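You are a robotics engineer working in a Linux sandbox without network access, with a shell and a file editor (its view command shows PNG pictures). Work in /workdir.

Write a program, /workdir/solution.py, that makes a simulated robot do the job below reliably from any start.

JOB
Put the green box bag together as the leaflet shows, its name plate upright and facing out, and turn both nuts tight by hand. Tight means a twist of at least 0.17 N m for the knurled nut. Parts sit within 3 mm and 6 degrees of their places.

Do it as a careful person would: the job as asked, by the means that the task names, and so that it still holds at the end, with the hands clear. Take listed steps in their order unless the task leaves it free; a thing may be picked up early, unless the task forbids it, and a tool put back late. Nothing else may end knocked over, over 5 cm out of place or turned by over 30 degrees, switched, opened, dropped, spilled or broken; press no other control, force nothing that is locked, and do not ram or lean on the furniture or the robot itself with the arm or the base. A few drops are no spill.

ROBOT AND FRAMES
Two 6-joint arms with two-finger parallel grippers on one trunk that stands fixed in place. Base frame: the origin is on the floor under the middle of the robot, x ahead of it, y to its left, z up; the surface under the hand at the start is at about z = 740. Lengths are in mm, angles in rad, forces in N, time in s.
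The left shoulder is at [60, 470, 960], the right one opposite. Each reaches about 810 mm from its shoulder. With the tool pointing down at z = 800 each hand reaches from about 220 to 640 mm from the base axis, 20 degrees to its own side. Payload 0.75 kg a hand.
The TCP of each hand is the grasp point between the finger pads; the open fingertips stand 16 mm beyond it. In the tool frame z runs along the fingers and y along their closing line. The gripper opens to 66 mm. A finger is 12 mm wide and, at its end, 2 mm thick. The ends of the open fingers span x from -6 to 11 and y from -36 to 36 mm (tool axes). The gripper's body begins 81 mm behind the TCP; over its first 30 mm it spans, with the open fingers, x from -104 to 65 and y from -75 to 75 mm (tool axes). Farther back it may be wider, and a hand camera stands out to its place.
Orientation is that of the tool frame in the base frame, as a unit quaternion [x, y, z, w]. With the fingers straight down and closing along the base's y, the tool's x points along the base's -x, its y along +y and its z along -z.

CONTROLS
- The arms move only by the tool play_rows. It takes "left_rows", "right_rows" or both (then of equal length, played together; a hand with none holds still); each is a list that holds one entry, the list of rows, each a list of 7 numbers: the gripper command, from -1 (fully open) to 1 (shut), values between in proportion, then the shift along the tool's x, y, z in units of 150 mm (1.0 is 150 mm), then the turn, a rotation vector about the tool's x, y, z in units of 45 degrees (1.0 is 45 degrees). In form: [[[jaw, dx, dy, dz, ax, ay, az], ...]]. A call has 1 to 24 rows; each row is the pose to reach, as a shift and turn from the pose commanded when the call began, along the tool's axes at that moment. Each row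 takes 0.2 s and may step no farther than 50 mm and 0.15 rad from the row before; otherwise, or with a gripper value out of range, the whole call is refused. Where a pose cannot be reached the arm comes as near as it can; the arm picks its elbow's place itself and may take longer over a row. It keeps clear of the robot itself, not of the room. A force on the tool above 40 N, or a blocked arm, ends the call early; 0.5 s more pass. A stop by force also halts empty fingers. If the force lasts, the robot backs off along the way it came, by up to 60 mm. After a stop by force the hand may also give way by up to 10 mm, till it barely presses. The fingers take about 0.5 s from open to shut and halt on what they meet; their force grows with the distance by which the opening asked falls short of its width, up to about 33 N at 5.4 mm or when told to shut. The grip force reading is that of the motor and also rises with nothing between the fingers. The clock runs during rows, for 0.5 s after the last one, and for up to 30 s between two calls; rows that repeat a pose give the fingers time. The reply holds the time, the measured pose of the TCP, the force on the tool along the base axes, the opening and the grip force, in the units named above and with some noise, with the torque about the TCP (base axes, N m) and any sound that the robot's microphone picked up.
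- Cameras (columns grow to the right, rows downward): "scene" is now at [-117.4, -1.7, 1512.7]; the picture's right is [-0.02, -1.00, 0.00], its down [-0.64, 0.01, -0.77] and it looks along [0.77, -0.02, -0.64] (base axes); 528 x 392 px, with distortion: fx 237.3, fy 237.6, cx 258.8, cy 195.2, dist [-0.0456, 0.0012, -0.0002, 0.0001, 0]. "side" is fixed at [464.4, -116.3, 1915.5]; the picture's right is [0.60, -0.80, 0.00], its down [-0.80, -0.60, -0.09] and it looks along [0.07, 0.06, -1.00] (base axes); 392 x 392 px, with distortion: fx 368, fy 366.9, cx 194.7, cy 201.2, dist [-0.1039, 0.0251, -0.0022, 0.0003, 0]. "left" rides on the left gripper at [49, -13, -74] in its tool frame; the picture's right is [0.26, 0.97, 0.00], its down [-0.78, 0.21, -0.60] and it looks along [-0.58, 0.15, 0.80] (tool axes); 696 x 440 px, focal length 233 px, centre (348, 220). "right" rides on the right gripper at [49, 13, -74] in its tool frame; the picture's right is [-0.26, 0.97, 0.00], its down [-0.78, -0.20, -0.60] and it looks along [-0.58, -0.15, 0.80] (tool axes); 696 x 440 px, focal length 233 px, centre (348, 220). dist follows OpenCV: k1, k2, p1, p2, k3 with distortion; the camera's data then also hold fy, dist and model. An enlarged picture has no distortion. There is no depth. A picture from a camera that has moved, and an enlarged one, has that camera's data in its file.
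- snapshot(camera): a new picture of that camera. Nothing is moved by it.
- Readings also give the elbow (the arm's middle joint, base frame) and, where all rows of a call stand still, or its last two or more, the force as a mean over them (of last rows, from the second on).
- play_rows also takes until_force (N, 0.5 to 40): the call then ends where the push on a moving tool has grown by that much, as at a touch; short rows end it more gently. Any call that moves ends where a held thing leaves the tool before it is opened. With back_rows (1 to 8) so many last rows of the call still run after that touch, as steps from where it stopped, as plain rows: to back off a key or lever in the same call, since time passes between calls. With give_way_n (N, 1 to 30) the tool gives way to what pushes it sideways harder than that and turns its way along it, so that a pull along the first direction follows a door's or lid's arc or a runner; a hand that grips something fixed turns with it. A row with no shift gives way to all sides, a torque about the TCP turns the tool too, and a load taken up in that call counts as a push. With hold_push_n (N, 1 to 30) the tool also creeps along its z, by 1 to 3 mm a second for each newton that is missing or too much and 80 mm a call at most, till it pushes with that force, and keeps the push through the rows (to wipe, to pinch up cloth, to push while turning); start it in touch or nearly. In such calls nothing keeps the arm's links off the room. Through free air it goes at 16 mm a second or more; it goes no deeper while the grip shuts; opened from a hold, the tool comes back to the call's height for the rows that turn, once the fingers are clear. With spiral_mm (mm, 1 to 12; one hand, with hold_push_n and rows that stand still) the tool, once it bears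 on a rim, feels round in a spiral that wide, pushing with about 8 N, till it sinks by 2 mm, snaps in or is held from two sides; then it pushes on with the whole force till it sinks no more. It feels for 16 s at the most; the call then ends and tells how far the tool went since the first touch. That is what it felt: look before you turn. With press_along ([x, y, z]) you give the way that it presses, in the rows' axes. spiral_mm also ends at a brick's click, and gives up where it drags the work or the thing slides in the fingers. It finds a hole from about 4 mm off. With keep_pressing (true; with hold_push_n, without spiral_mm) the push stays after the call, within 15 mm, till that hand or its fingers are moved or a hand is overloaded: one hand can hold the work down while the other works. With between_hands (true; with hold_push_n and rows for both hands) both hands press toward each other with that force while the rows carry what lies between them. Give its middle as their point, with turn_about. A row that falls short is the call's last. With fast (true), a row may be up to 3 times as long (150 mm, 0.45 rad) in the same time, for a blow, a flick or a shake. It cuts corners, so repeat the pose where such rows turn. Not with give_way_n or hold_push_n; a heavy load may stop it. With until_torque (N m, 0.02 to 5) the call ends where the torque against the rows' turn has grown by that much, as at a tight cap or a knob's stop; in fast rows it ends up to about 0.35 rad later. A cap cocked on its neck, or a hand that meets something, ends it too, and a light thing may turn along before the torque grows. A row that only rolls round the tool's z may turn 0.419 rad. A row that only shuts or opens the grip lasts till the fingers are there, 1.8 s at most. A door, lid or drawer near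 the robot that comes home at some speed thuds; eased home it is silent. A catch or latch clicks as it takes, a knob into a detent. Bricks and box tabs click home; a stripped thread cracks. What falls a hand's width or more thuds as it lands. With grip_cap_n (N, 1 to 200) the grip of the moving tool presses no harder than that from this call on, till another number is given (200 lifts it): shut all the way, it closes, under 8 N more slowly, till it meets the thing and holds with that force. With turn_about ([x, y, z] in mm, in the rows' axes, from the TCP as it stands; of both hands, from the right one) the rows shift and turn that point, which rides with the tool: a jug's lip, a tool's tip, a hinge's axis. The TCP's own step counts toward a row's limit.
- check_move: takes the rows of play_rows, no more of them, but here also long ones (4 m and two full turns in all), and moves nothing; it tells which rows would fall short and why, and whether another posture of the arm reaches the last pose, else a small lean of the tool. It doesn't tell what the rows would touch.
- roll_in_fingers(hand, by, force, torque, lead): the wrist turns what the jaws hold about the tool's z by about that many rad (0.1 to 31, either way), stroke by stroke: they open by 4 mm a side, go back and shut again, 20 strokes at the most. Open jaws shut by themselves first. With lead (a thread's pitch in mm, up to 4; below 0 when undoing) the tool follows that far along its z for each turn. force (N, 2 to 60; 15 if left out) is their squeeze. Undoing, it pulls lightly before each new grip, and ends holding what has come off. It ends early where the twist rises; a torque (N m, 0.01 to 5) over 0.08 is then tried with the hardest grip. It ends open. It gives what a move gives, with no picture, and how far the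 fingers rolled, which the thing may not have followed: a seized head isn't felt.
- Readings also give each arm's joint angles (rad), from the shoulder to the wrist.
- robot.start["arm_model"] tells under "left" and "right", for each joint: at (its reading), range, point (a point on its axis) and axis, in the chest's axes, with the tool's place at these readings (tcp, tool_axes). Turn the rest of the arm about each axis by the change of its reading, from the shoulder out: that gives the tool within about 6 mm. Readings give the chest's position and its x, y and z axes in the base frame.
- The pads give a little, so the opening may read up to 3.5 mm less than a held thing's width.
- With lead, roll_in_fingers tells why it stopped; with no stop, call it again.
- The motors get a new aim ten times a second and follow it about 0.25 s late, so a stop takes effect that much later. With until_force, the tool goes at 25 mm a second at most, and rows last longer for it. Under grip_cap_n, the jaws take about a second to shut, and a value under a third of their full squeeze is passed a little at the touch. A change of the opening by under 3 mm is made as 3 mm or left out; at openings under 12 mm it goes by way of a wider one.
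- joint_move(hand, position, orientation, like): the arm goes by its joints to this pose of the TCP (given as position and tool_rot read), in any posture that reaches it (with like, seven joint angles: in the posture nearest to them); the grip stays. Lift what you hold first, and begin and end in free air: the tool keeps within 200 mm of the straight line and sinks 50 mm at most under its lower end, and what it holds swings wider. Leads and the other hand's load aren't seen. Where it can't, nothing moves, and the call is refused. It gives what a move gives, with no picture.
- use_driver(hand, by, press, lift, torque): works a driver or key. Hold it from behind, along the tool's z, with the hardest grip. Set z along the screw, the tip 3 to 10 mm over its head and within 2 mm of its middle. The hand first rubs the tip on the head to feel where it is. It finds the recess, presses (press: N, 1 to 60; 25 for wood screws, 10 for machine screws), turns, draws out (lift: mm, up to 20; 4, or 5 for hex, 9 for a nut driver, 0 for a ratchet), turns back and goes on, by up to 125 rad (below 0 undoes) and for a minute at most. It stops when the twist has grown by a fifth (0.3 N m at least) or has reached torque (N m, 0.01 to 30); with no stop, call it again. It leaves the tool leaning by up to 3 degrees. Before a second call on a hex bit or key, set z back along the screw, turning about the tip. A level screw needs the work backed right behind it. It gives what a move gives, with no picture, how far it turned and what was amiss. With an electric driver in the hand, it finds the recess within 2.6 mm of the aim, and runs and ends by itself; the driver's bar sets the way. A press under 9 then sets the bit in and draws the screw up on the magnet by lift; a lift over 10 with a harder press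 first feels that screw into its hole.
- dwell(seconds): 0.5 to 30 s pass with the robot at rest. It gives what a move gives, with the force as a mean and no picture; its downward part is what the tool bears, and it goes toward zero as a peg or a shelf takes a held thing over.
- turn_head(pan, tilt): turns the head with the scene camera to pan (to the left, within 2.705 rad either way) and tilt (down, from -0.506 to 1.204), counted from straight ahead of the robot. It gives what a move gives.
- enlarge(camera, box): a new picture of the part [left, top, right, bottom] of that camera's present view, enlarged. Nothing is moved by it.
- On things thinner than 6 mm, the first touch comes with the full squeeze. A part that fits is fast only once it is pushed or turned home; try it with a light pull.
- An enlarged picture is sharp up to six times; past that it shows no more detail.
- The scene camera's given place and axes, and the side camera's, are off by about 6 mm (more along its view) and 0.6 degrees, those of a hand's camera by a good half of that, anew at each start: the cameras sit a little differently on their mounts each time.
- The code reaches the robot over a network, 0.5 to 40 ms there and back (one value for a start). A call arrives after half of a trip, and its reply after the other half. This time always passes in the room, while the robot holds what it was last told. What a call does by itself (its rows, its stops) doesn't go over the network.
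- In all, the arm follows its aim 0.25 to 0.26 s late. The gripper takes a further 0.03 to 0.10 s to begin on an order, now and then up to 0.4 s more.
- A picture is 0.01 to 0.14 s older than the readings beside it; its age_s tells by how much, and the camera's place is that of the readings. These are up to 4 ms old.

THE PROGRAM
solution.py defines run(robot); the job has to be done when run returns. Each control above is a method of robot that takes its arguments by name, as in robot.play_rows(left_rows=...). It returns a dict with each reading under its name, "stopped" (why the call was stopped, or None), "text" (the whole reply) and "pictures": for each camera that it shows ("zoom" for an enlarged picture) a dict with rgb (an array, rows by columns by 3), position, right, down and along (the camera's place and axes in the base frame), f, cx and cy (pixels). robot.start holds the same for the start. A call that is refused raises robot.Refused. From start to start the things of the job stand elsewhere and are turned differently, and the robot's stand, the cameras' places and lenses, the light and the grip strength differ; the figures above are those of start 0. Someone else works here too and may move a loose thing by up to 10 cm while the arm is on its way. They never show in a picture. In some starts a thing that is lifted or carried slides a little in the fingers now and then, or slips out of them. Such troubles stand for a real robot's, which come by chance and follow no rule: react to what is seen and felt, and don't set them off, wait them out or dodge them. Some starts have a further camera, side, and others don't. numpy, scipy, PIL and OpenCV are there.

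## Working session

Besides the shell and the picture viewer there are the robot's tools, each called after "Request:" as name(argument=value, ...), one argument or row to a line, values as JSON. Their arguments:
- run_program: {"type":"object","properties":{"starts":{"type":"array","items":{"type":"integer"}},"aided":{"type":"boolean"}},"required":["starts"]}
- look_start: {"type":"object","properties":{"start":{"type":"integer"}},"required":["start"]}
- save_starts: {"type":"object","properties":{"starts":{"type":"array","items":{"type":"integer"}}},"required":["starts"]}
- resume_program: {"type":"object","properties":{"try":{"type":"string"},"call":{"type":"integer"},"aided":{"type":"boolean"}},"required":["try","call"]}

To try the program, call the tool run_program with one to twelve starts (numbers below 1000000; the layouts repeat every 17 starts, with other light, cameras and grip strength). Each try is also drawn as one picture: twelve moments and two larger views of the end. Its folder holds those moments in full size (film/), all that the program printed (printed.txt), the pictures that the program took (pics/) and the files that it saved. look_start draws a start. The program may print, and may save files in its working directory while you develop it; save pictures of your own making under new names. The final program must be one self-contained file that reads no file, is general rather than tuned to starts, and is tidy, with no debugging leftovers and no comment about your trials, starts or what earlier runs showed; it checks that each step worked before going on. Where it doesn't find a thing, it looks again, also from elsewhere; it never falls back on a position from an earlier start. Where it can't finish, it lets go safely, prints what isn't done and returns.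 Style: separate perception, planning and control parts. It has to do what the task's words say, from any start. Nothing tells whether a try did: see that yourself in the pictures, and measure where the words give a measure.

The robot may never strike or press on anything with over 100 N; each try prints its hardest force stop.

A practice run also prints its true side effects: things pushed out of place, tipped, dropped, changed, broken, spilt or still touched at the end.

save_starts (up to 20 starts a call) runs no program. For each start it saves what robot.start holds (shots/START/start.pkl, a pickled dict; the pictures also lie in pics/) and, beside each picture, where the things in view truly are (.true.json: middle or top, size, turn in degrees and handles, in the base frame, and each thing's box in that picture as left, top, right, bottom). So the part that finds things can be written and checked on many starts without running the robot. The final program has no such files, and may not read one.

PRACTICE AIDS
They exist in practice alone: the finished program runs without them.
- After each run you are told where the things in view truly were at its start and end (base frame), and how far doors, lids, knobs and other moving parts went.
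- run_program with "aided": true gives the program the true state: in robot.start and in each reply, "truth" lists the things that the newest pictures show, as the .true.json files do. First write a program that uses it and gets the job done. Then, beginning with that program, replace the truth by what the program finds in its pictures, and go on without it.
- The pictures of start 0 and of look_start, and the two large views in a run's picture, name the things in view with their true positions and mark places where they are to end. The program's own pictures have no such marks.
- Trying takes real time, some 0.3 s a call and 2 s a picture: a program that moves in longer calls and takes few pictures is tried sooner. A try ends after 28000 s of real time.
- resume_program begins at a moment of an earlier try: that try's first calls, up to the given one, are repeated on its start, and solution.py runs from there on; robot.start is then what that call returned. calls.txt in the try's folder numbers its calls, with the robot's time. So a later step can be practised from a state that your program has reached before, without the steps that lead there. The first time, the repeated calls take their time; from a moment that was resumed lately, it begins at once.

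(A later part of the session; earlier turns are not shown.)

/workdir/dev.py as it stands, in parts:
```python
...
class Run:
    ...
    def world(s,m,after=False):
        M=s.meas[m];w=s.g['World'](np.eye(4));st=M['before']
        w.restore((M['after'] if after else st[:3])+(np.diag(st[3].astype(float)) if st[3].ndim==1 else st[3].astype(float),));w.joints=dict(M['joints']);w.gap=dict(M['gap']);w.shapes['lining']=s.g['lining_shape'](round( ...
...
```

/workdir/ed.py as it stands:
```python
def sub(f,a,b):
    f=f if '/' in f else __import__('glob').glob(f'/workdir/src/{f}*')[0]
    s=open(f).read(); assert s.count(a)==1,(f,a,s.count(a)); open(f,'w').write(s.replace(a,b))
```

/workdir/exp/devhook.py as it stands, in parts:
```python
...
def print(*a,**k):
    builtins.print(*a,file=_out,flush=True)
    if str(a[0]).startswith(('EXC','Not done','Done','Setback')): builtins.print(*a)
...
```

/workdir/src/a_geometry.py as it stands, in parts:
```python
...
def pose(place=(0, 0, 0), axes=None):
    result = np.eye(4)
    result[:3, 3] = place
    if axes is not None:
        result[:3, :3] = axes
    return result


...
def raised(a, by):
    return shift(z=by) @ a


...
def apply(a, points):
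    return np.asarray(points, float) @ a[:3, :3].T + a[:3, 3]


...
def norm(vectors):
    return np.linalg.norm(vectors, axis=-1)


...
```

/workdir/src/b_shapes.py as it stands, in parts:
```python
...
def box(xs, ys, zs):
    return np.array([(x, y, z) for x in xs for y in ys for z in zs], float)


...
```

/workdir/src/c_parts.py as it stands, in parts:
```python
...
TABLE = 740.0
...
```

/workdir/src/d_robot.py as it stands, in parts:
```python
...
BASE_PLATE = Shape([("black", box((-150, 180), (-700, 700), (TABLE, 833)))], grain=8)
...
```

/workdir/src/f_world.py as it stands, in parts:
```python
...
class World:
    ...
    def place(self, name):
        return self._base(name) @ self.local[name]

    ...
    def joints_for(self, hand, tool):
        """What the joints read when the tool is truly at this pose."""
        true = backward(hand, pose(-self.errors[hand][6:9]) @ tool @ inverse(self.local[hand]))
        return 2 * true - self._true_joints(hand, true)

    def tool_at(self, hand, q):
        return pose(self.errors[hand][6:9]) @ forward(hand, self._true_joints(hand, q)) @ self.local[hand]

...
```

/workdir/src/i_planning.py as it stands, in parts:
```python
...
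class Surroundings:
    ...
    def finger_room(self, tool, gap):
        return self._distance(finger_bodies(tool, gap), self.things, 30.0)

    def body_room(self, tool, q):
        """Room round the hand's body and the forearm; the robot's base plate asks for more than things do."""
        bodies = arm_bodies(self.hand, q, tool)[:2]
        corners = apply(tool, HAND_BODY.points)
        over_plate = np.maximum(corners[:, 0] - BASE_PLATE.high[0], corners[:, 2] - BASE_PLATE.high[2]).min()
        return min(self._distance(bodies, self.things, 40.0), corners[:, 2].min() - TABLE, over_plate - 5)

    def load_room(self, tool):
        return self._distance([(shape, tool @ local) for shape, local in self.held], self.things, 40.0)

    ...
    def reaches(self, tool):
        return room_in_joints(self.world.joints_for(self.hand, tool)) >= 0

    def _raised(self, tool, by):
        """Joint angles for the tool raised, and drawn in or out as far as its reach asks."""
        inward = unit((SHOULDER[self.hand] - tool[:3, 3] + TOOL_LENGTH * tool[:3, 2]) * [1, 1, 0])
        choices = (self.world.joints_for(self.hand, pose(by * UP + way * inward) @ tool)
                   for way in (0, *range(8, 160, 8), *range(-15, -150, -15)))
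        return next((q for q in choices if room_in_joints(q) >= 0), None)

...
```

```bash
cd /workdir && cat exp/devhook.py log.sh mk.sh res.py v.py; ls runs | tail -8; ls runs/029_start0; cat dev.py
```

```text
import pickle,time,sys,os,traceback
np.set_printoptions(precision=2,suppress=True,linewidth=160)
import builtins
_out=open('log.txt','w')
def print(*a,**k):
    builtins.print(*a,file=_out,flush=True)
    if str(a[0]).startswith(('EXC','Not done','Done','Setback')): builtins.print(*a)
LOG=[];MEAS=[];T0=time.time()
class Tap:
    def __init__(s,r): s._r=r;s.start=r.start;s.Refused=r.Refused;LOG.append(('start',{},r.start))
    def __getattr__(s,name):
        def f(**k):
            r=getattr(s._r,name)(**k);Tap.N+=1;LOG.append((name,k,r))
            if r.get('stopped'): print('  STOP',Tap.N,name,r['stopped'])
            t=r.get('text','')
            for l in t.split('\n'):
                if 'sound' in l.lower() or 'hear' in l.lower() or 'thud' in l or 'click' in l: print('  SOUND',Tap.N,l[:200])
            return r
        return f
Tap.N=0
_measure=World.measure
def measure_(self,picture,name):
    before=self.snapshot();j=dict(self.joints);g=dict(self.gap);a=self.relative(picture.camera,name)
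    share=_measure(self,picture,name);b=self.relative(picture.camera,name)
    d=step_between(np.eye(4),inverse(a)@b)*[1,1,1,57.3,57.3,57.3]
    if share is not None:
        MEAS.append(dict(call=Tap.N,name=name,share=share,before=before[:3]+(np.diag(before[3]).astype(np.float32),),after=self.snapshot()[:3],joints=j,gap=g,lw=float(self.shapes['lining'].high[1]*2)))
        print(f'   m{len(MEAS)-1} c{Tap.N} {picture.camera[:-7]} f{picture.f:.0f} {name} {share:.2f}',' '.join(f'{x:.1f}' for x in d))
    return share
World.measure=measure_
def _trace(cls,name,show=lambda s,a,r:''):
    fn=getattr(cls,name)
    def w(s,*a,**k):
        n=Tap.N;t=time.process_time()
        r=fn(s,*a,**k);print(f'{" " if cls is not Job else "== "}{name} c{n}-{Tap.N} {time.process_time()-t:.0f}s',show(s,a,r));return r
    setattr(cls,name,w)
_trace(Arm,'settle',lambda s,a,r:f"{r} miss {np.array(s.miss(*a[:3]))} sag {(s.sag*1000).round()}")
_trace(Hand,'take',lambda s,a,r:f"{a[0]} {s.name} lean {a[1].lean/DEG:.0f} gap {s.arm.gap} off {step_between(inverse(a[1].tool),s.world.relative(s.name,a[0]))*[1,1,1,57.3,57.3,57.3]}")
for _n in ('set_down','press_on','steady_bag'): _trace(Hand,_n,lambda s,a,r:f"{s.name} F {s.link.last[s.name+'_ft_force']}")
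_trace(Insertion,'_engage',lambda s,a,r:f"{r} height {s.height():.1f}")
_trace(Insertion,'_sinks_to',lambda s,a,r:f"{r} {np.array(s.arm.miss(a[0],s.hand.underside(),-UP))} Fz {s.hand.link.last[s.hand.name+'_ft_force'][2]}")
_trace(ThreadStart,'_takes',lambda s,a,r:f"{r} height {s.height():.1f}")
_trace(NutTurning,'_take_anew',lambda s,a,r:f"nut {s.world.local[s.nut][2,3]-125:.1f} in hand {s.world.relative(s.hand.name,s.nut)[:3,3]} gap {s.arm.gap} bag {s.world.place('bag')[:2,3]} {yaw_of(s.world.place('bag'))/DEG:.1f}")
_trace(NutTurning,'_turn_firmly',lambda s,a,r:f"in hand {s.world.relative(s.hand.name,s.nut)[:3,3]} gap {s.arm.gap} "+' '.join(f"{x*100:.0f}" for x in r))
_trace(Arm,'press',lambda s,a,r:f"{r} {s.link.last[s.hand+'_ft_force']} q-c {((s.world.joints[s.hand]-s.command)*1000).round()}")
_trace(Job,'_height_in_bag',lambda s,a,r:f"{a[1]} {r if r is None else round(r,1)}")
_score=Overview.score;SC=[]
def score_(s,b): r=_score(s,b);SC.append(r);return r
Overview.score=score_
_gone=Eyes._gone
def gone_(s,p,n): r=_gone(s,p,n);SC[-1]=f"{n[:2]}{SC[-1]*100:.0f}";return r
Eyes._gone=gone_
def _sc(s,a,r):
    t=' '.join(SC);SC.clear();return t+f" unknown {[n for n in THINGS if not s.world.knows(n)]}"
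_trace(Eyes,'review_table',_sc)
for _n in ('survey','bring_bag','fit','tighten'): _trace(Job,_n,lambda s,a,r:f"{a} t={time.time()-T0:.0f} clock {s.link.last.get('clock')} "+(str(step_between(SEATS[a[0]],s.world.relative('bag',a[0]))*[1,1,1,57.3,57.3,57.3]) if a else ''))
PLAY=[];_play=Arm._play
def play_(s,commands,**k):
    q0=s.world.joints[s.hand];c0=s.command
    try: _play(s,commands,**k)
    finally: PLAY.append(dict(call=Tap.N,hand=s.hand,q0=q0,c0=c0,commands=np.array(commands),q=s.world.joints[s.hand],side=s.side.copy(),sag=s.sag.copy(),by=sys._getframe(1).f_code.co_name,load=s.world.riding_on(s.hand)))
Arm._play=play_
STATES=[];RESUME=None
_persist=Job.persist
def persist_(job,step,*a):
    w=job.world
    if a and not any(x.part for x in job.hands.values()): STATES.append(dict(call=Tap.N,tag=('' if step==job.fit else 'tighten ')+a[0],snap=w.snapshot(),joints=dict(w.joints),gap=dict(w.gap),
        arms={h:(x.arm.command,x.arm.opening,x.arm.sag,x.arm.side) for h,x in job.hands.items()},
        whole={c:{k:v for k,v in p.__dict__.items() if k!='smooth'} for c,p in job.eyes.whole.items()}))
    return _persist(job,step,*a)
Job.persist=persist_
def resumed(robot):
    S=RESUME;Tap.N=S['call'];LOG.extend([('none',{},{})]*S['call'])
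    job=Job.__new__(Job);w=job.world=World(np.eye(4));w.restore(S['snap']);w.joints=dict(S['joints']);w.gap=dict(S['gap'])
    job.link=Link(robot,w);e=job.eyes=Eyes.__new__(Eyes);e.link,e.world,e.whole=job.link,w,{}
    for c,d in S['whole'].items(): e.whole[c]=Picture.__new__(Picture);e.whole[c].__dict__.update(d)
    job.hands={h:Hand(job.link,w,e,h) for h in HANDS}
    for h,x in job.hands.items(): x.arm.command,x.arm.opening,x.arm.sag,x.arm.side=S['arms'][h]
    names=list(SEATS);job.tried=[]
    steps=[(job.fit,n,n) for n in names]+[(job.tighten,n,'tighten '+n) for n in NUTS];tags=[x[2] for x in steps]
    for f,n,_ in steps[tags.index(S['tag']):tags.index(S['until'])+1]: job.persist(f,n)
_run=run
def run(robot):
    try: (resumed if RESUME else _run)(Tap(robot))
    except Exception as e: print("EXC",repr(e),[f"{f.name}:{f.lineno}" for f in traceback.extract_tb(e.__traceback__) if f.name!="w"])
    finally:
        for _,_,r in LOG:
            for p in (r.get('pictures') or {}).values(): p.pop('rgb',None)
        pickle.dump(dict(log=LOG,meas=MEAS,play=PLAY,states=STATES),open('dev.pkl','wb'))
#!/bin/bash
# log.sh RUN [from-pattern] : compact log without measurements
f=$(ls -d runs/$1*|head -1)/log.txt
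grep -v "^   m" $f | grep -v "^ *[~^]*$" | cut -c1-${2:-170} | sed -E 's/ +/ /g'
#!/bin/bash
# mk.sh LASTLETTER extra files...
u=$1; shift
fs=$(for f in src/*.py; do b=$(basename $f); [[ "${b:0:1}" < "$u" || "${b:0:1}" == "$u" ]] && echo $f; done)
cat $fs "$@" > solution.py; python3 -m py_compile solution.py
# res.py RUN tag [until]: builds a solution that resumes there
import sys,pickle,base64,zlib,subprocess
from dev import rundir
d=pickle.load(open(rundir(sys.argv[1])+'/dev.pkl','rb'))
S=[s for s in d['states'] if s['tag']==sys.argv[2]][0];S['until']=sys.argv[3] if len(sys.argv)>3 else 'nut 2'
open('exp/resume.py','w').write('import zlib,base64\nRESUME=pickle.loads(zlib.decompress(base64.b64decode(%r)))\n'%base64.b64encode(zlib.compress(pickle.dumps(S))))
subprocess.run('./mk.sh m '+' '.join(sys.argv[4:])+' exp/devhook.py exp/resume.py',shell=True);print(rundir(sys.argv[1]),'call',S['call'])
# v.py RUN cols scale m12 c34 ...   (m: measurement overlay after; b: before; c: plain picture at call)
from dev import *
load_src(globals(),'i');R=Run(sys.argv[1],globals());sc=float(sys.argv[3]);ims=[]
for a in sys.argv[4:]:
    n=int(a[1:])
    if a[0]=='c': ims.append(overlay(R.world(0),R.picture(n),[],sc,text=a))
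    elif a[0]=='a':
        c=R.meas[n]['call'];ms=[k for k,M in enumerate(R.meas) if M['call']==c];ims.append(R.show(ms[-1],sc,True,[R.meas[k]['name'] for k in ms]))
    else: ims.append(R.show(n,sc,a[0]=='m'))
sheet(ims,cols=int(sys.argv[2]))
028_start4
028_start6
028_start7
028_start9
029_start0
029_start13
029_start3
029_start6
calls.txt
dev.pkl
film
film.png
log.txt
pics
printed.txt
solution.py
import glob,json,pickle,sys,time,os
import numpy as np, cv2
from PIL import Image
np.set_printoptions(precision=2,suppress=True,linewidth=170)
def load_src(g,upto='y'):
    for f in sorted(glob.glob('/workdir/src/*.py')):
        if os.path.basename(f)[0]<=upto: exec(compile(open(f).read(),f,'exec'),g)
def rundir(run): return glob.glob(f'/workdir/runs/{run}' if '_' in run else f'/workdir/runs/{run}_*')[0]
def picdata(run,n):
    f=n if isinstance(n,str) else glob.glob(rundir(run)+f'/pics/{n:03d}_*.png')[0]
    d=json.load(open(f[:-4]+'.json'));d['rgb']=np.array(Image.open(f).convert('RGB'));return d
def dots(im,px,col,scale,r=1.0):
    for p in px: cv2.circle(im,tuple(int(round(v*16)) for v in np.clip((p+.5)*scale-.5,-999,9999)),int(16*r),col,-1,cv2.LINE_AA,4)
def overlay(world,picture,names,scale=1.5,rot=True,text=''):
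    im=cv2.resize(np.clip(picture.smooth,0,255).astype(np.uint8),None,fx=scale,fy=scale,interpolation=cv2.INTER_CUBIC)
    for n in names:
        if n not in world.local: continue
        e=world.edges(picture,n)
        if not len(e): continue
        s,x=e.profiles(4);good=(s*np.exp(-.5*(x/1.4)**2)).max(1)>0.15
        dots(im,e.pixels[good],(0,255,255),scale);dots(im,e.pixels[~good],(255,0,255),scale)
    if rot and picture.camera!='scene camera': im=np.ascontiguousarray(im[::-1,::-1])
    cv2.putText(im,text,(4,14),0,.5,(255,255,0),1)
    return im
def sheet(ims,out='/workdir/pics/m.png',cols=2):
    w=max(i.shape[1] for i in ims);h=max(i.shape[0] for i in ims)
    M=np.zeros((h*((len(ims)+cols-1)//cols),w*cols,3),np.uint8)
    for k,i in enumerate(ims): M[k//cols*h:k//cols*h+i.shape[0],k%cols*w:k%cols*w+i.shape[1]]=i
    Image.fromarray(M).save(out)
def layout(s):
    T={}
    for f in glob.glob(f'/workdir/shots/{s%17}/pics/*.true.json'):
        for t in json.load(open(f))['things']: T[(t['name'],tuple(t['centre']))]=t
    return list(T.values())
class Run:
    """logged run: pictures by call number, measurements"""
    def __init__(s,run,g):
        s.dir=rundir(run);s.g=g;d=pickle.load(open(s.dir+'/dev.pkl','rb'));s.log=d['log'];s.meas=d['meas']
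        s.calls=[k for k,(n,a,r) in enumerate(s.log) if n in('snapshot','enlarge')]
        s.files=[f for f in sorted(glob.glob(s.dir+'/pics/*.png'),key=lambda f:int(os.path.basename(f).split('_')[0])) if not os.path.basename(f).startswith('000_')]
        s.files=s.files[len(s.files)-len(s.calls):]
    def data(s,call):
        call=max(c for c in s.calls if c<=call);n,a,r=s.log[call];d=dict(list(r['pictures'].values())[0])
        d['rgb']=np.array(Image.open(s.files[s.calls.index(call)]).convert('RGB'));return a['camera'],d
    def picture(s,call): return s.g['Picture'](*s.data(call))
    def world(s,m,after=False):
        M=s.meas[m];w=s.g['World'](np.eye(4));st=M['before']
        w.restore((M['after'] if after else st[:3])+(np.diag(st[3].astype(float)) if st[3].ndim==1 else st[3].astype(float),));w.joints=dict(M['joints']);w.gap=dict(M['gap']);w.shapes['lining']=s.g['lining_shape'](round(M.get('lw',61),1));return w
    def show(s,m,scale=1.0,after=True,names=None):
        M=s.meas[m];return overlay(s.world(m,after),s.picture(M['call']),names or [M['name']],scale,text=f"m{m} c{M['call']} {M['name']} {M['share']}"[:34])
```

```bash
cd /workdir && for s in 0 3 6 13; do echo == $s; grep -n -i -E "Setback|turn_firmly|twist" runs/029_start$s/printed.txt | cut -c1-260; done
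```

```text
== 0
1:Setback: the right arm was stopped: stopped in row 21 (right hand): the held thing left the tool; the commanded pose is now the measured one
2:Setback: the right hand has no proper hold of the rim
3:Setback: the right hand has no proper hold of the rim
4:Setback: the right hand doesn't see the rim
5:Setback: the right hand doesn't see the rim
6:Setback: the right hand doesn't see the rim
7:EXC Setback('no attempts are left') ['run:2281', 'run:2195', 'run:2189', 'persist_:2267', 'persist:2183']
== 3
== 6
1:Setback: the right arm was stopped: stopped in row 8 (right hand): the held thing left the tool; the commanded pose is now the measured one
2:Setback: the left arm was stopped: stopped in row 7 (left hand): the held thing left the tool; the commanded pose is now the measured one
== 13
1:Setback: the right arm was stopped: stopped in row 10 (right hand): the held thing left the tool; the commanded pose is now the measured one
2:Setback: the handle isn't found
3:Setback: the handle isn't found
4:Setback: the handle isn't found
5:Setback: the handle isn't found
6:Setback: the handle isn't found
7:EXC Setback('no attempts are left') ['run:2281', 'run:2195', 'run:2189', 'persist_:2267', 'persist:2183']
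```

```bash
cd /workdir && for s in 3 6; do echo == $s; grep -E "_turn_firmly|^== |STOP|SOUND" runs/029_start$s/log.txt | cut -c1-200; done; grep -l "left the tool" runs/*/log.txt runs/*/printed.txt
```

```text
== 3
== survey c2-33 10s () t=50 clock 53.0 
== bring_bag c33-85 8s () t=132 clock 161.2 
== _height_in_bag c123-124 0s left -1.0
== _height_in_bag c127-128 0s scene -1.3
== fit c85-128 6s ('lining',) t=201 clock 239.3 [ 0.66  0.65 -1.34 -0.27  0.21  0.07]
== _height_in_bag c168-169 0s left -1.0
== _height_in_bag c172-173 0s scene -0.9
== fit c128-173 5s ('divider 1',) t=270 clock 317.7 [-0.16 -0.17 -0.94 -0.1   0.13 -0.08]
== _height_in_bag c208-209 0s left -1.2
== _height_in_bag c212-213 0s scene -0.8
== fit c173-213 5s ('divider 2',) t=334 clock 387.2 [ 0.49 -0.35 -0.79  0.08  0.19  0.03]
== _height_in_bag c246-247 0s left 0.8
== _height_in_bag c250-251 0s scene 0.4
== fit c213-251 4s ('mirror',) t=388 clock 452.9 [0.6  0.06 0.45 0.27 0.26 0.33]
== _height_in_bag c289-290 0s left None
== _height_in_bag c293-294 0s scene -0.4
== fit c251-294 4s ('plate',) t=449 clock 525.2 [-0.5  -0.12 -0.36  0.5  -0.09 -0.17]
== _height_in_bag c324-325 0s right 0.0
== _height_in_bag c328-329 0s scene 0.0
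== fit c294-329 4s ('rim',) t=489 clock 582.2 [ 0.76 -0.31  0.02 -0.25  0.13  0.03]
== _height_in_bag c361-362 0s right -0.3
== _height_in_bag c365-366 0s scene -0.2
== fit c329-366 4s ('handle',) t=531 clock 641.3 [-0.18  0.38 -0.19  0.35  0.07  0.19]
== _height_in_bag c423-424 0s left 0.7
== _height_in_bag c427-428 0s scene 0.3
== fit c366-428 11s ('washer 1',) t=610 clock 754.8 [ 0.27  0.44  0.33  0.16 -0.11  0.01]
== _height_in_bag c457-458 0s right 0.4
== _height_in_bag c461-462 0s scene 0.2
== fit c428-462 4s ('washer 2',) t=651 clock 807.9 [-0.23 -0.23  0.2   0.13  0.02  0.01]
  STOP 539 play_rows stopped in row 14 (left hand): the torque grew by the amount asked; the commanded pose is now the measured one
== fit c462-546 4s ('nut 1',) t=963 clock 987.9 [ 0.12  0.07  1.63  0.05 -0.04  0.  ]
  STOP 625 play_rows stopped in row 18 (right hand): the torque grew by the amount asked; the commanded pose is now the measured one
== fit c546-632 4s ('nut 2',) t=1522 clock 1178.6 [ 0.11  0.02  1.85  0.01 -0.02  0.  ]
 _turn_firmly c649-672 0s in hand [ 1.43 -4.59 17.59] gap 23.8 0 1 4 2 3 5 2 1 2 2 5 7 8 4 1 3 2 6 9
 _turn_firmly c672-699 1s in hand [ 1.07 -3.17 19.8 ] gap 23.8 0 5 7 4 8 4 7 6 4 7 8 6 7 8 10 9 10 8 6
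 _turn_firmly c699-718 0s in hand [ 3.41 -0.4  18.29] gap 23.5 0 3 4 4 7 7 6 9 10 9 10 9 15 29 35
== tighten c632-732 3s ('nut 1',) t=1937 clock 1298.6 [ 0.14  0.08  1.55 -0.02 -0.02  0.  ]
 _turn_firmly c752-780 1s in hand [ 6.69 -2.11 20.52] gap 24.1 0 14 14 10 10 8 11 9 12 5 7 5 9 4 4 14 11 12 8 13
 _turn_firmly c780-803 0s in hand [ 4.2  -1.81 18.88] gap 22.8 0 9 8 9 14 10 12 13 9 12 13 7 9 6 10 13 9 9 11
 _turn_firmly c803-831 1s in hand [ 6.41 -2.63 21.14] gap 24.1 0 8 3 7 6 10 6 7 4 5 9 7 11 6 6 13 16 16 13 10
 _turn_firmly c831-839 0s in hand [ 3.32  0.51 19.28] gap 23.5 0 22 23 38
== tighten c732-853 4s ('nut 2',) t=2476 clock 1452.2 [ 0.02  0.17  0.64 -0.02 -0.08  0.  ]
== 6
== survey c2-33 10s () t=51 clock 53.5 
== bring_bag c33-79 17s () t=139 clock 157.2 
== _height_in_bag c152-153 0s left -1.5
== _height_in_bag c156-157 0s scene -2.1
== fit c79-157 10s ('lining',) t=266 clock 304.6 [-1.15 -0.39 -2.1  -0.17  0.17  0.05]
== _height_in_bag c192-193 0s left -1.8
== _height_in_bag c196-197 0s scene -1.8
== fit c157-197 5s ('divider 1',) t=328 clock 374.5 [-0.13 -0.01 -1.77 -0.17  0.4  -0.14]
== _height_in_bag c231-232 0s left -1.4
== _height_in_bag c235-236 0s scene -1.2
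== fit c197-236 5s ('divider 2',) t=391 clock 442.1 [ 0.07  0.04 -1.23 -0.3   0.21 -0.01]
== _height_in_bag c269-270 0s left 1.0
== _height_in_bag c273-274 0s scene 0.5
== fit c236-274 5s ('mirror',) t=442 clock 508.7 [0.79 0.12 0.55 0.01 0.4  0.22]
== _height_in_bag c314-315 0s left None
== _height_in_bag c318-319 0s scene -0.3
== fit c274-319 4s ('plate',) t=505 clock 582.9 [ 0.44 -0.12 -0.28  0.27  0.07  0.16]
  STOP 334 play_rows stopped in row 8 (right hand): the held thing left the tool; the commanded pose is now the measured one
== _height_in_bag c369-370 0s right -1.1
== _height_in_bag c373-374 0s scene -0.6
== fit c340-374 4s ('rim',) t=564 clock 673.1 [ 0.16 -0.59 -0.62 -0.03 -0.07 -0.03]
== _height_in_bag c409-410 0s right -0.7
== _height_in_bag c413-414 0s scene -0.8
== fit c374-414 5s ('handle',) t=617 clock 738.2 [ 0.12 -0.01 -0.79 -0.07  0.34  0.14]
  STOP 454 play_rows stopped in row 7 (left hand): the held thing left the tool; the commanded pose is now the measured one
  SOUND 454 heard: thud
== _height_in_bag c490-491 0s left 0.8
== _height_in_bag c494-495 0s scene 0.1
== fit c460-495 4s ('washer 1',) t=723 clock 879.8 [ 0.32 -0.29  0.09  0.31 -0.2  -0.  ]
== _height_in_bag c527-528 0s right 0.5
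== _height_in_bag c531-532 0s scene 0.3
== fit c495-532 3s ('washer 2',) t=777 clock 934.5 [-0.14 -0.53  0.3   0.14  0.14  0.01]
  STOP 608 play_rows stopped in row 14 (left hand): the torque grew by the amount asked; the commanded pose is now the measured one
== fit c532-615 4s ('nut 1',) t=1113 clock 1117.7 [-0.   -0.39  1.31  0.12 -0.03  0.  ]
  STOP 718 play_rows stopped in row 16 (right hand): the torque grew by the amount asked; the commanded pose is now the measured one
== fit c615-725 7s ('nut 2',) t=1712 clock 1350.5 [ 0.15 -0.42  1.56 -0.03  0.08  0.  ]
 _turn_firmly c743-770 1s in hand [ 1.75 -2.36 21.17] gap 23.2 0 1 2 4 5 4 6 2 4 4 6 0 5 6 2 9 4 -1 11
 _turn_firmly c770-797 1s in hand [ 0.13 -3.1  20.29] gap 23.8 0 -3 0 5 3 2 4 0 2 -1 4 0 7 11 7 6 2 6 7
 _turn_firmly c797-817 0s in hand [ 3.38 -0.63 18.43] gap 22.6 0 5 8 8 8 4 6 4 6 5 7 6 7 2 29 36
== tighten c725-831 3s ('nut 1',) t=2183 clock 1484.2 [-0.01 -0.22  0.98  0.04 -0.11  0.  ]
 _turn_firmly c849-876 1s in hand [ 6.57 -3.72 19.68] gap 22.4 0 0 1 3 2 5 1 6 1 6 1 8 5 5 10 6 3 9 6
 _turn_firmly c876-903 1s in hand [ 5.66 -2.6  21.36] gap 23.8 0 1 4 9 2 5 4 6 7 4 6 4 8 6 9 9 3 4 6
 _turn_firmly c903-930 1s in hand [ 6.51 -3.29 20.67] gap 22.9 0 6 9 10 12 7 11 5 7 5 8 12 9 14 7 13 10 13 15
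 _turn_firmly c930-942 0s in hand [ 4.37  1.02 19.29] gap 23.8 0 24 27 26 22 19 18 14
 _turn_firmly c942-955 0s in hand [ 5.27 -0.04 18.86] gap 23.8 0 28 30 29 28 27 26 21 14
 _turn_firmly c955-961 0s in hand [ 3.16 -0.34 18.73] gap 23.4 0 38
== tighten c831-975 5s ('nut 2',) t=2838 clock 1662.0 [-0.   -0.34  0.21 -0.05 -0.04  0.  ]
runs/022_start5/log.txt
runs/024_start5/log.txt
runs/029_start0/log.txt
runs/029_start13/log.txt
runs/029_start6/log.txt
runs/029_start0/printed.txt
runs/029_start13/printed.txt
runs/029_start6/printed.txt
```

```bash
cd /workdir && for s in 0 6 13; do echo == $s; ./log.sh 029_start$s 220 | grep -B4 -A8 "left the tool" | head -40; done
```

```text
== 0
== fit c280-319 4s ('plate',) t=490 clock 580.5 [0.48 0.03 0.05 0.46 0.18 0.07]
 review_table c319-321 2s ba87 ho73 re36 ri83 ha94 wa100 wa97 nu92 nu92 unknown []
 settle c326-331 0s True miss [1.09 0.31] sag [ 1. 21. 5. -1. 1. 3.]
 take c321-336 0s rim right lean 0 gap 18.7 off [ 0.62 0.02 -0.3 -0.31 -0.21 -0.1 ]
 STOP 337 play_rows stopped in row 21 (right hand): the held thing left the tool; the commanded pose is now the measured one
Setback: the right arm was stopped: stopped in row 21 (right hand): the held thing left the tool; the commanded pose is now the measured one
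 review_table c343-346 3s ba87 ho72 re53 ha94 wa25 wa97 nu91 nu92 unknown []
 settle c351-353 0s True miss [0.31 0.51] sag [-0. 19. 6. -1. -0. 0.]
Setback: the right hand has no proper hold of the rim
 review_table c362-365 3s ba87 ho75 re51 ha95 wa25 wa97 nu92 nu92 unknown []
 settle c370-372 0s True miss [0.79 1.25] sag [-1. 18. 6. 0. 1. 2.]
Setback: the right hand has no proper hold of the rim
 review_table c381-384 3s ba86 ho74 re51 ha94 wa25 wa97 nu91 nu92 unknown []
Setback: the right hand doesn't see the rim
== 6
== _height_in_bag c318-319 0s scene -0.3
== fit c274-319 4s ('plate',) t=505 clock 582.9 [ 0.44 -0.12 -0.28 0.27 0.07 0.16]
 review_table c319-321 2s ba78 ho40 re38 ri83 ha93 wa99 wa100 nu82 nu83 unknown []
 settle c326-330 0s True miss [0.53 1.04] sag [ 0. 21. 7. -0. 0. 3.]
 STOP 334 play_rows stopped in row 8 (right hand): the held thing left the tool; the commanded pose is now the measured one
Setback: the right arm was stopped: stopped in row 8 (right hand): the held thing left the tool; the commanded pose is now the measured one
 review_table c340-343 2s ba78 ho38 re35 ha87 wa99 wa100 nu83 nu83 unknown []
 settle c348-350 0s True miss [0.66 0.41] sag [ 1. 17. 8. -5. -3. 2.]
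 take c343-355 0s rim right lean 0 gap 18.9 off [-0.57 -0.21 -1.08 0.53 0.12 -0.09]
 settle c358-360 0s True miss [0.4 0.99] sag [ 1. 21. 8. -4. -1. 0.]
 _sinks_to c362-363 0s True [0.6 1.13] Fz 0.3
 _engage c358-365 1s True height 22.1
 _sinks_to c365-366 0s True [0.67 0.18] Fz 0.5
== _height_in_bag c369-370 0s right -1.1
--
 settle c431-432 0s True miss [0.79 0.74] sag [ 2. 24. 12. -3. -1. 2.]
 set_down c429-437 0s right F [0.3, 1.4, -0.9]
 settle c445-447 0s True miss [0.33 0.17] sag [-0. 17. 9. -3. -3. -1.]
 take c440-453 0s washer 1 left lean 5 gap 22.2 off [-0.35 -0.08 -1.48 0. -0.1 -0.01]
 STOP 454 play_rows stopped in row 7 (left hand): the held thing left the tool; the commanded pose is now the measured one
 SOUND 454 heard: thud
Setback: the left arm was stopped: stopped in row 7 (left hand): the held thing left the tool; the commanded pose is now the measured one
 review_table c460-463 1s ba35 ho39 re52 wa100 nu57 nu83 unknown []
 settle c468-470 0s True miss [0.08 0.75] sag [-1. 20. 6. 1. 2. 3.]
 take c463-475 0s washer 1 left lean 0 gap 23.0 off [-0.95 -0.09 -1.58 0.11 0.22 0.01]
 settle c478-481 0s True miss [0.31 0.61] sag [-1. 17. 8. -0. 0. -0.]
 _sinks_to c483-484 0s True [0.19 0.56] Fz 1.9
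 _engage c478-486 1s True height 10.0
 _sinks_to c486-487 0s True [0.7 0.54] Fz -0.2
== _height_in_bag c490-491 0s left 0.8
== 13
== fit c294-329 4s ('rim',) t=497 clock 601.3 [ 0.33 -0.32 -0.43 -0.04 -0.15 0.03]
 review_table c329-331 2s ba35 ho77 re72 ha92 wa100 wa100 nu96 nu94 unknown []
 settle c336-339 0s True miss [0.61 0.24] sag [ 0. 19. 9. -2. -2. -2.]
 take c331-344 0s handle right lean 5 gap 13.6 off [ 0.09 3.79 -3.15 -3.12 -0.39 -0.74]
 STOP 345 play_rows stopped in row 10 (right hand): the held thing left the tool; the commanded pose is now the measured one
Setback: the right arm was stopped: stopped in row 10 (right hand): the held thing left the tool; the commanded pose is now the measured one
 review_table c351-356 3s ba35 ho75 re71 wa100 wa100 nu96 nu94 unknown ['handle']
Setback: the handle isn't found
 review_table c391-396 3s ba34 ho76 re71 wa100 wa100 nu96 nu94 unknown ['handle']
Setback: the handle isn't found
 review_table c431-436 3s ba35 ho77 re73 wa100 wa100 nu96 nu93 unknown ['handle']
Setback: the handle isn't found
 review_table c471-476 3s ba35 ho75 re72 wa100 wa100 nu96 nu93 unknown ['handle']
Setback: the handle isn't found
```

```bash
cd /workdir && for d in runs/0[12]*; do [ -f $d/log.txt ] && echo $d takes $(grep -c "^ take" $d/log.txt) slips $(grep -c "left the tool" $d/log.txt) moved $(grep -c "has been moved" $d/log.txt) setbacks $(grep -c "^Setback" $d/log.txt); done; python3 v.py 029_start0 2 1.4 c343 c344 c345 c350
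```

```text
runs/016_start3 takes 5 slips 0 moved 0 setbacks 0
runs/017_start3 takes 6 slips 0 moved 0 setbacks 0
runs/018_start3 takes 7 slips 0 moved 0 setbacks 0
runs/018_start5 takes 6 slips 0 moved 0 setbacks 0
runs/019_start5 takes 6 slips 0 moved 0 setbacks 0
runs/020_start5 takes 3 slips 0 moved 0 setbacks 0
runs/021_start5 takes 1 slips 0 moved 0 setbacks 0
runs/022_start5 takes 2 slips 1 moved 0 setbacks 6
runs/023_start5 takes 2 slips 0 moved 0 setbacks 1
runs/024_start5 takes 3 slips 1 moved 0 setbacks 0
runs/029_start0 takes 8 slips 2 moved 0 setbacks 6
runs/029_start13 takes 9 slips 2 moved 0 setbacks 6
runs/029_start3 takes 14 slips 0 moved 0 setbacks 0
runs/029_start6 takes 17 slips 4 moved 0 setbacks 2
```

View /workdir/pics/m.png

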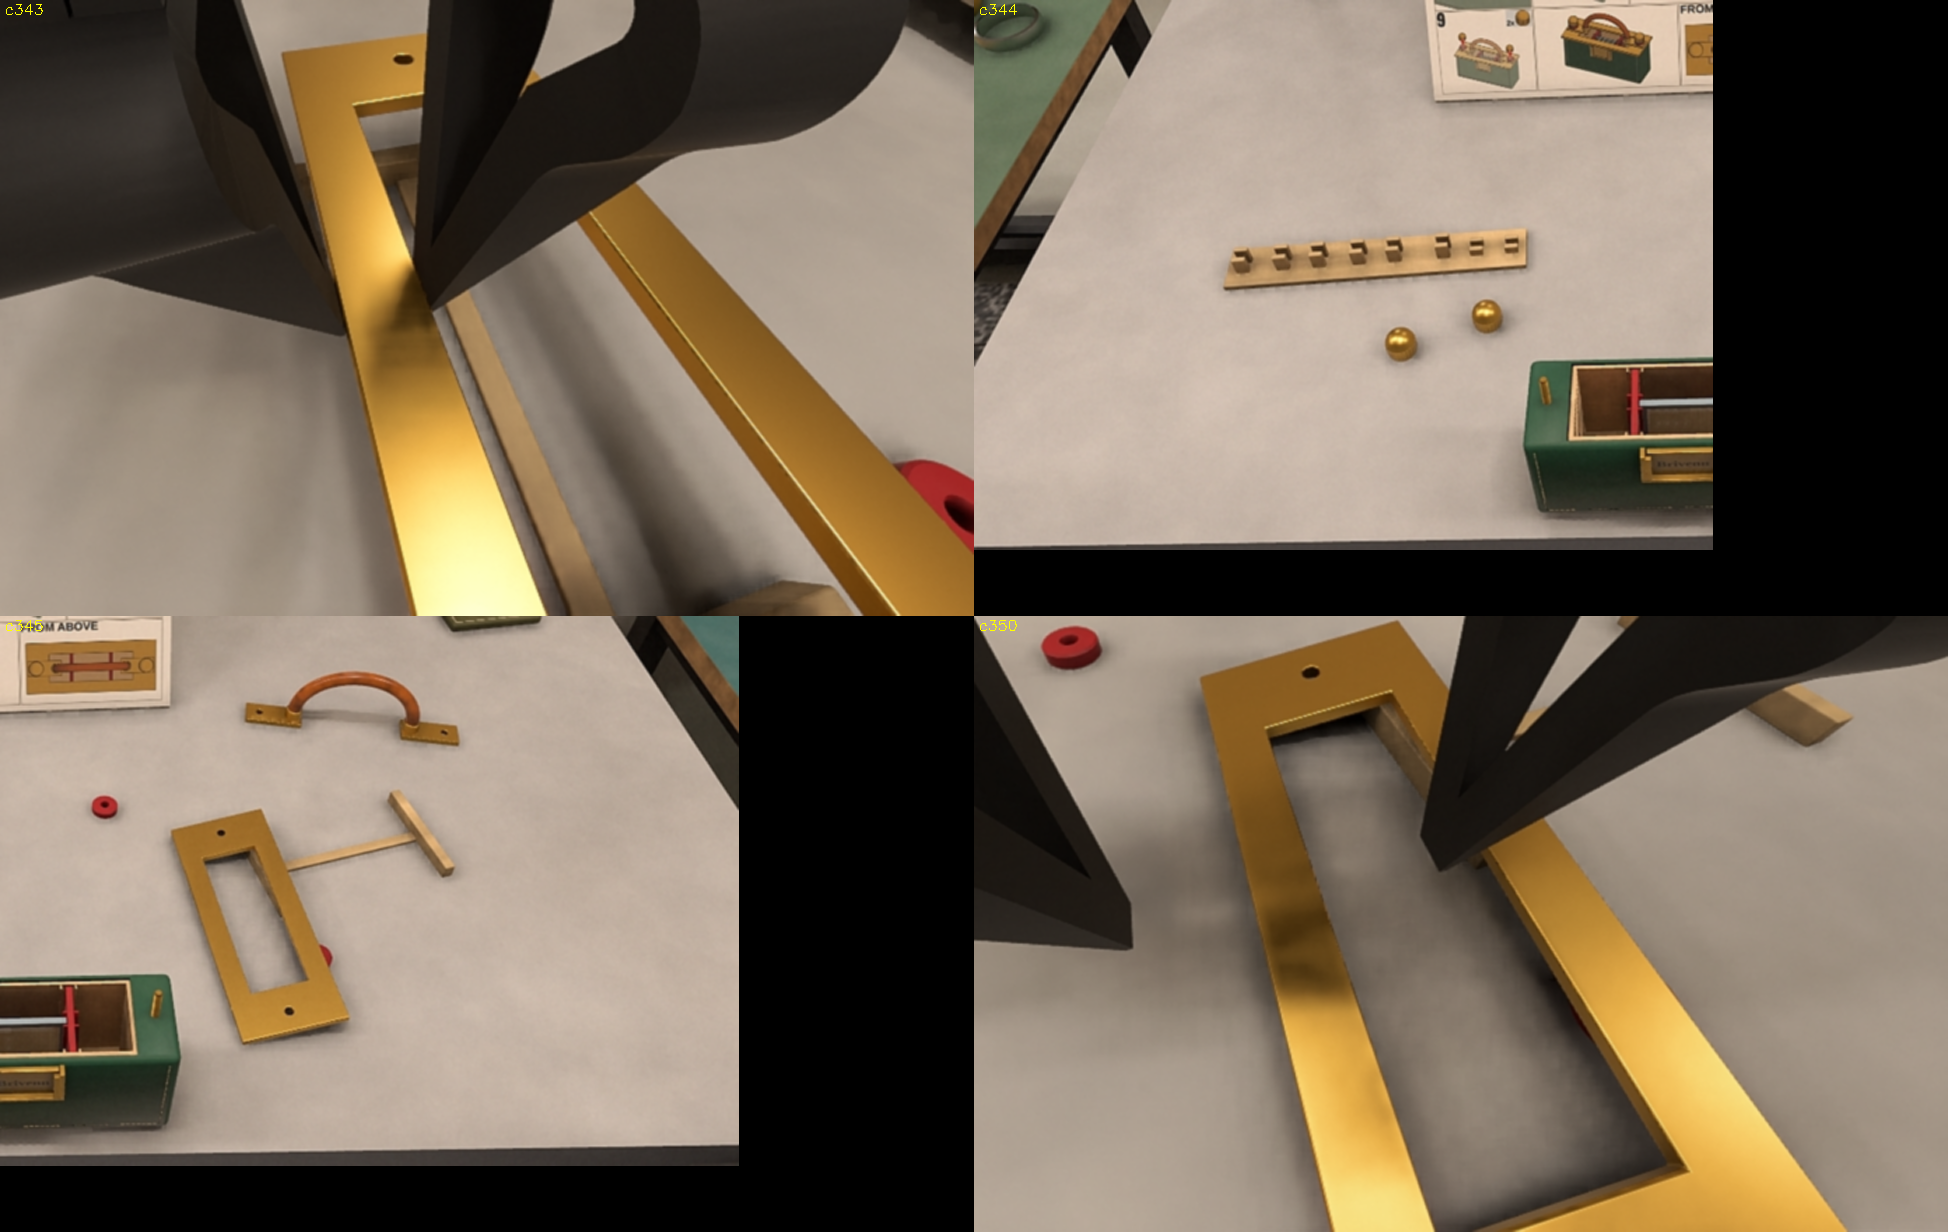

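```bash
cd /workdir && cp -r src old/src_029
cat > /tmp/e.py <<'E'
from ed import sub
sub('i','''    def _tightness(self, path, gap):
        """By how much (mm) a path comes closer to things than it should; near its ends it may be as close as they."""
        joints = np.vstack([np.linspace(a, b, int(np.abs(b - a).max() / 0.05) + 2) for a, b in zip(path, path[1:])])
        tools = [self.world.tool_at(self.hand, q) for q in joints]
        room = np.array([min(self.finger_room(tool, gap), self.body_room(tool, q), self.load_room(tool),
                             self._over_plate(tool)) for tool, q in zip(tools, joints)])
        wanted = np.full(len(room), 24.0)
        for end in (0, -1):
            way = np.array([norm((tool[:3, 3] - tools[end][:3, 3])[:2]) for tool in tools])
            wanted = np.minimum(wanted, min(room[end], 24) - 4 + 0.5 * way)
        return (wanted - room).max()

    def _over_plate(self, tool):
        points = np.vstack([apply(tool @ local, box(*zip(shape.low, shape.high))) for shape, local in self.held]
                           + [tool[None, :3, 3] + 16 * tool[:3, 2]])
        return np.maximum(points[:, 0] - BASE_PLATE.high[0], points[:, 2] - BASE_PLATE.high[2]).min()
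''','''    def _room(self, tool, q, gap):
        """The least room round the hand and its load."""
        points = np.vstack([apply(tool @ local, shape.points) for shape, local in self.held]
                           + [tool[None, :3, 3] + 16 * tool[:3, 2]])
        over_plate = np.maximum(points[:, 0] - BASE_PLATE.high[0], points[:, 2] - BASE_PLATE.high[2]).min()
        return min(self.finger_room(tool, gap), self.body_room(tool, q), self.load_room(tool), over_plate,
                   points[:, 2].min() - TABLE)

    def _tightness(self, path, gap):
        """By how much (mm) a path comes closer to things than it should; near its ends it may be as close as they."""
        joints = np.vstack([np.linspace(a, b, int(np.abs(b - a).max() / 0.05) + 2) for a, b in zip(path, path[1:])])
        tools = [self.world.tool_at(self.hand, q) for q in joints]
        room = np.array([self._room(tool, q, gap) for tool, q in zip(tools, joints)])
        wanted = np.full(len(room), CLEARANCE)
        for end in (0, -1):
            way = np.array([norm((tool[:3, 3] - tools[end][:3, 3])[:2]) for tool in tools])
            wanted = np.minimum(wanted, min(room[end], CLEARANCE) - 4 + 0.5 * way)
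        return (wanted - room).max()

    def _lowest(self, tool, gap):
        """How low the tool can come straight down from a pose."""
        while self.reaches(raised(tool, -8)):
            spare = self._room(tool, self.world.joints_for(self.hand, tool), gap) - CLEARANCE - 2
            if spare < 2:
                break
            tool = raised(tool, -spare)
        return tool[2, 3]

    def _lowered(self, up, down, gap):
        """The way between two upright legs, as low as things allow."""
        tools = [self.world.tool_at(self.hand, q)
                 for q in np.linspace(up[-1], down[0], int(np.abs(down[0] - up[-1]).max() / 0.04) + 2)]
        way = np.r_[0, np.cumsum([max(norm(s[:3]), 120 * norm(s[3:])) for s in map(step_between, tools, tools[1:])])]
        legs = [[(q, self.world.tool_at(self.hand, q)[2, 3]) for q in leg] for leg in (up, down)]
        lowest = np.array([self._lowest(tool, gap) for tool in tools])
        lowest[[0, -1]] = np.maximum(lowest[[0, -1]], (legs[0][0][1], legs[1][-1][1]))
        levels = (lowest - 2 * np.maximum(np.abs(way - way[:, None]) - 15, 0)).max(1)
        return ([q for q, z in legs[0] if z <= levels[0]]
                + [self.world.joints_for(self.hand, raised(tool, min(z - tool[2, 3], 0))) for tool, z in zip(tools, levels)]
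                + [q for q, z in legs[1] if z <= levels[-1]])
''')
sub('i','''        """Joint angles that lead to a pose: straight up, over everything, and straight down."""
        start = self.world.place(self.hand)
        best = np.inf, None
        for level in max(start[2, 3], goal[2, 3]) + np.arange(0, 260, 30):
            legs = [[self._raised(tool, by) for by in np.linspace(0, level - tool[2, 3], 6)[1:]] for tool in (start, goal)]
            path = [self.world.joints[self.hand], *legs[0], *legs[1][::-1], self.world.joints_for(self.hand, goal)]
            path = [q for q in path if q is not None]
            best = min(best, (self._tightness(path, gap), path), key=lambda pair: pair[0])
            if best[0] <= 0:
                break
        return best[1]
''','''        """Joint angles that lead to a pose: straight up, over everything, and straight down. A load is kept as
        low as things allow, so that a fall does little harm."""
        ends = (self.world.place(self.hand), self.world.joints[self.hand]), (goal, self.world.joints_for(self.hand, goal))
        best = np.inf, None, None
        for level in max(tool[2, 3] for tool, _ in ends) + np.arange(0, 260, 30):
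            legs = [[q] + [self._raised(tool, by) for by in np.linspace(0, level - tool[2, 3], 6)[1:]] for tool, q in ends]
            up, down = ([q for q in leg if q is not None] for leg in (legs[0], legs[1][::-1]))
            best = min(best, (self._tightness(up + down, gap), up, down), key=lambda way: way[0])
            if best[0] <= 0:
                break
        tightness, up, down = best
        if self.held:
            low = self._lowered(up, down, gap)
            if self._tightness(low, gap) <= max(tightness, 0) + 3:
                return low
        return up + down
''')
sub('i','''BACK_OF_TABLE =''','''CLEARANCE = 24.0
BACK_OF_TABLE =''')
E
cat ed.py; PYTHONPATH=. python3 /tmp/e.py; python3 - <<'E'
import json,glob
f=glob.glob('/workdir/shots/0/pics/*scene*.true.json')[0]
for t in json.load(open(f))['things'][:6]: print(t)
E
```

```text
def sub(f,a,b):
    f=f if '/' in f else __import__('glob').glob(f'/workdir/src/{f}*')[0]
    s=open(f).read(); assert s.count(a)==1,(f,a,s.count(a)); open(f,'w').write(s.replace(a,b))
{'name': 'bag lining', 'centre': [601.0, 64.0, 788.0], 'size': [159.0, 61.0, 96.0], 'yaw': 71.0, 'tilt': 0, 'foot_top_z': [740.0, 835.0], 'box': [217, 203, 259, 232]}
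{'name': 'divider', 'centre': [478.0, 378.0, 791.0], 'size': [54.0, 11.0, 90.0], 'yaw': -86.0, 'tilt': 0, 'foot_top_z': [746.0, 836.0], 'box': [145, 235, 166, 251]}
{'name': 'divider', 'centre': [483.0, 311.0, 791.0], 'size': [54.0, 11.0, 90.0], 'yaw': -86.0, 'tilt': 0, 'foot_top_z': [746.0, 836.0], 'box': [164, 233, 183, 250]}
{'name': 'mirror panel', 'centre': [489.0, 239.0, 790.0], 'size': [62.0, 5.0, 88.0], 'yaw': -86.0, 'tilt': 0, 'foot_top_z': [746.0, 834.0], 'box': [182, 232, 203, 249]}
{'name': 'name plate', 'centre': [494.0, 171.0, 762.0], 'size': [50.0, 4.0, 32.0], 'yaw': -86.0, 'tilt': 0, 'foot_top_z': [746.0, 778.0], 'box': [204, 240, 218, 247]}
{'name': 'bag rim', 'centre': [503.0, -300.0, 757.0], 'size': [224.0, 88.0, 6.0], 'yaw': -75.0, 'tilt': 0, 'foot_top_z': [754.0, 760.0], 'box': [298, 226, 358, 255]}
```

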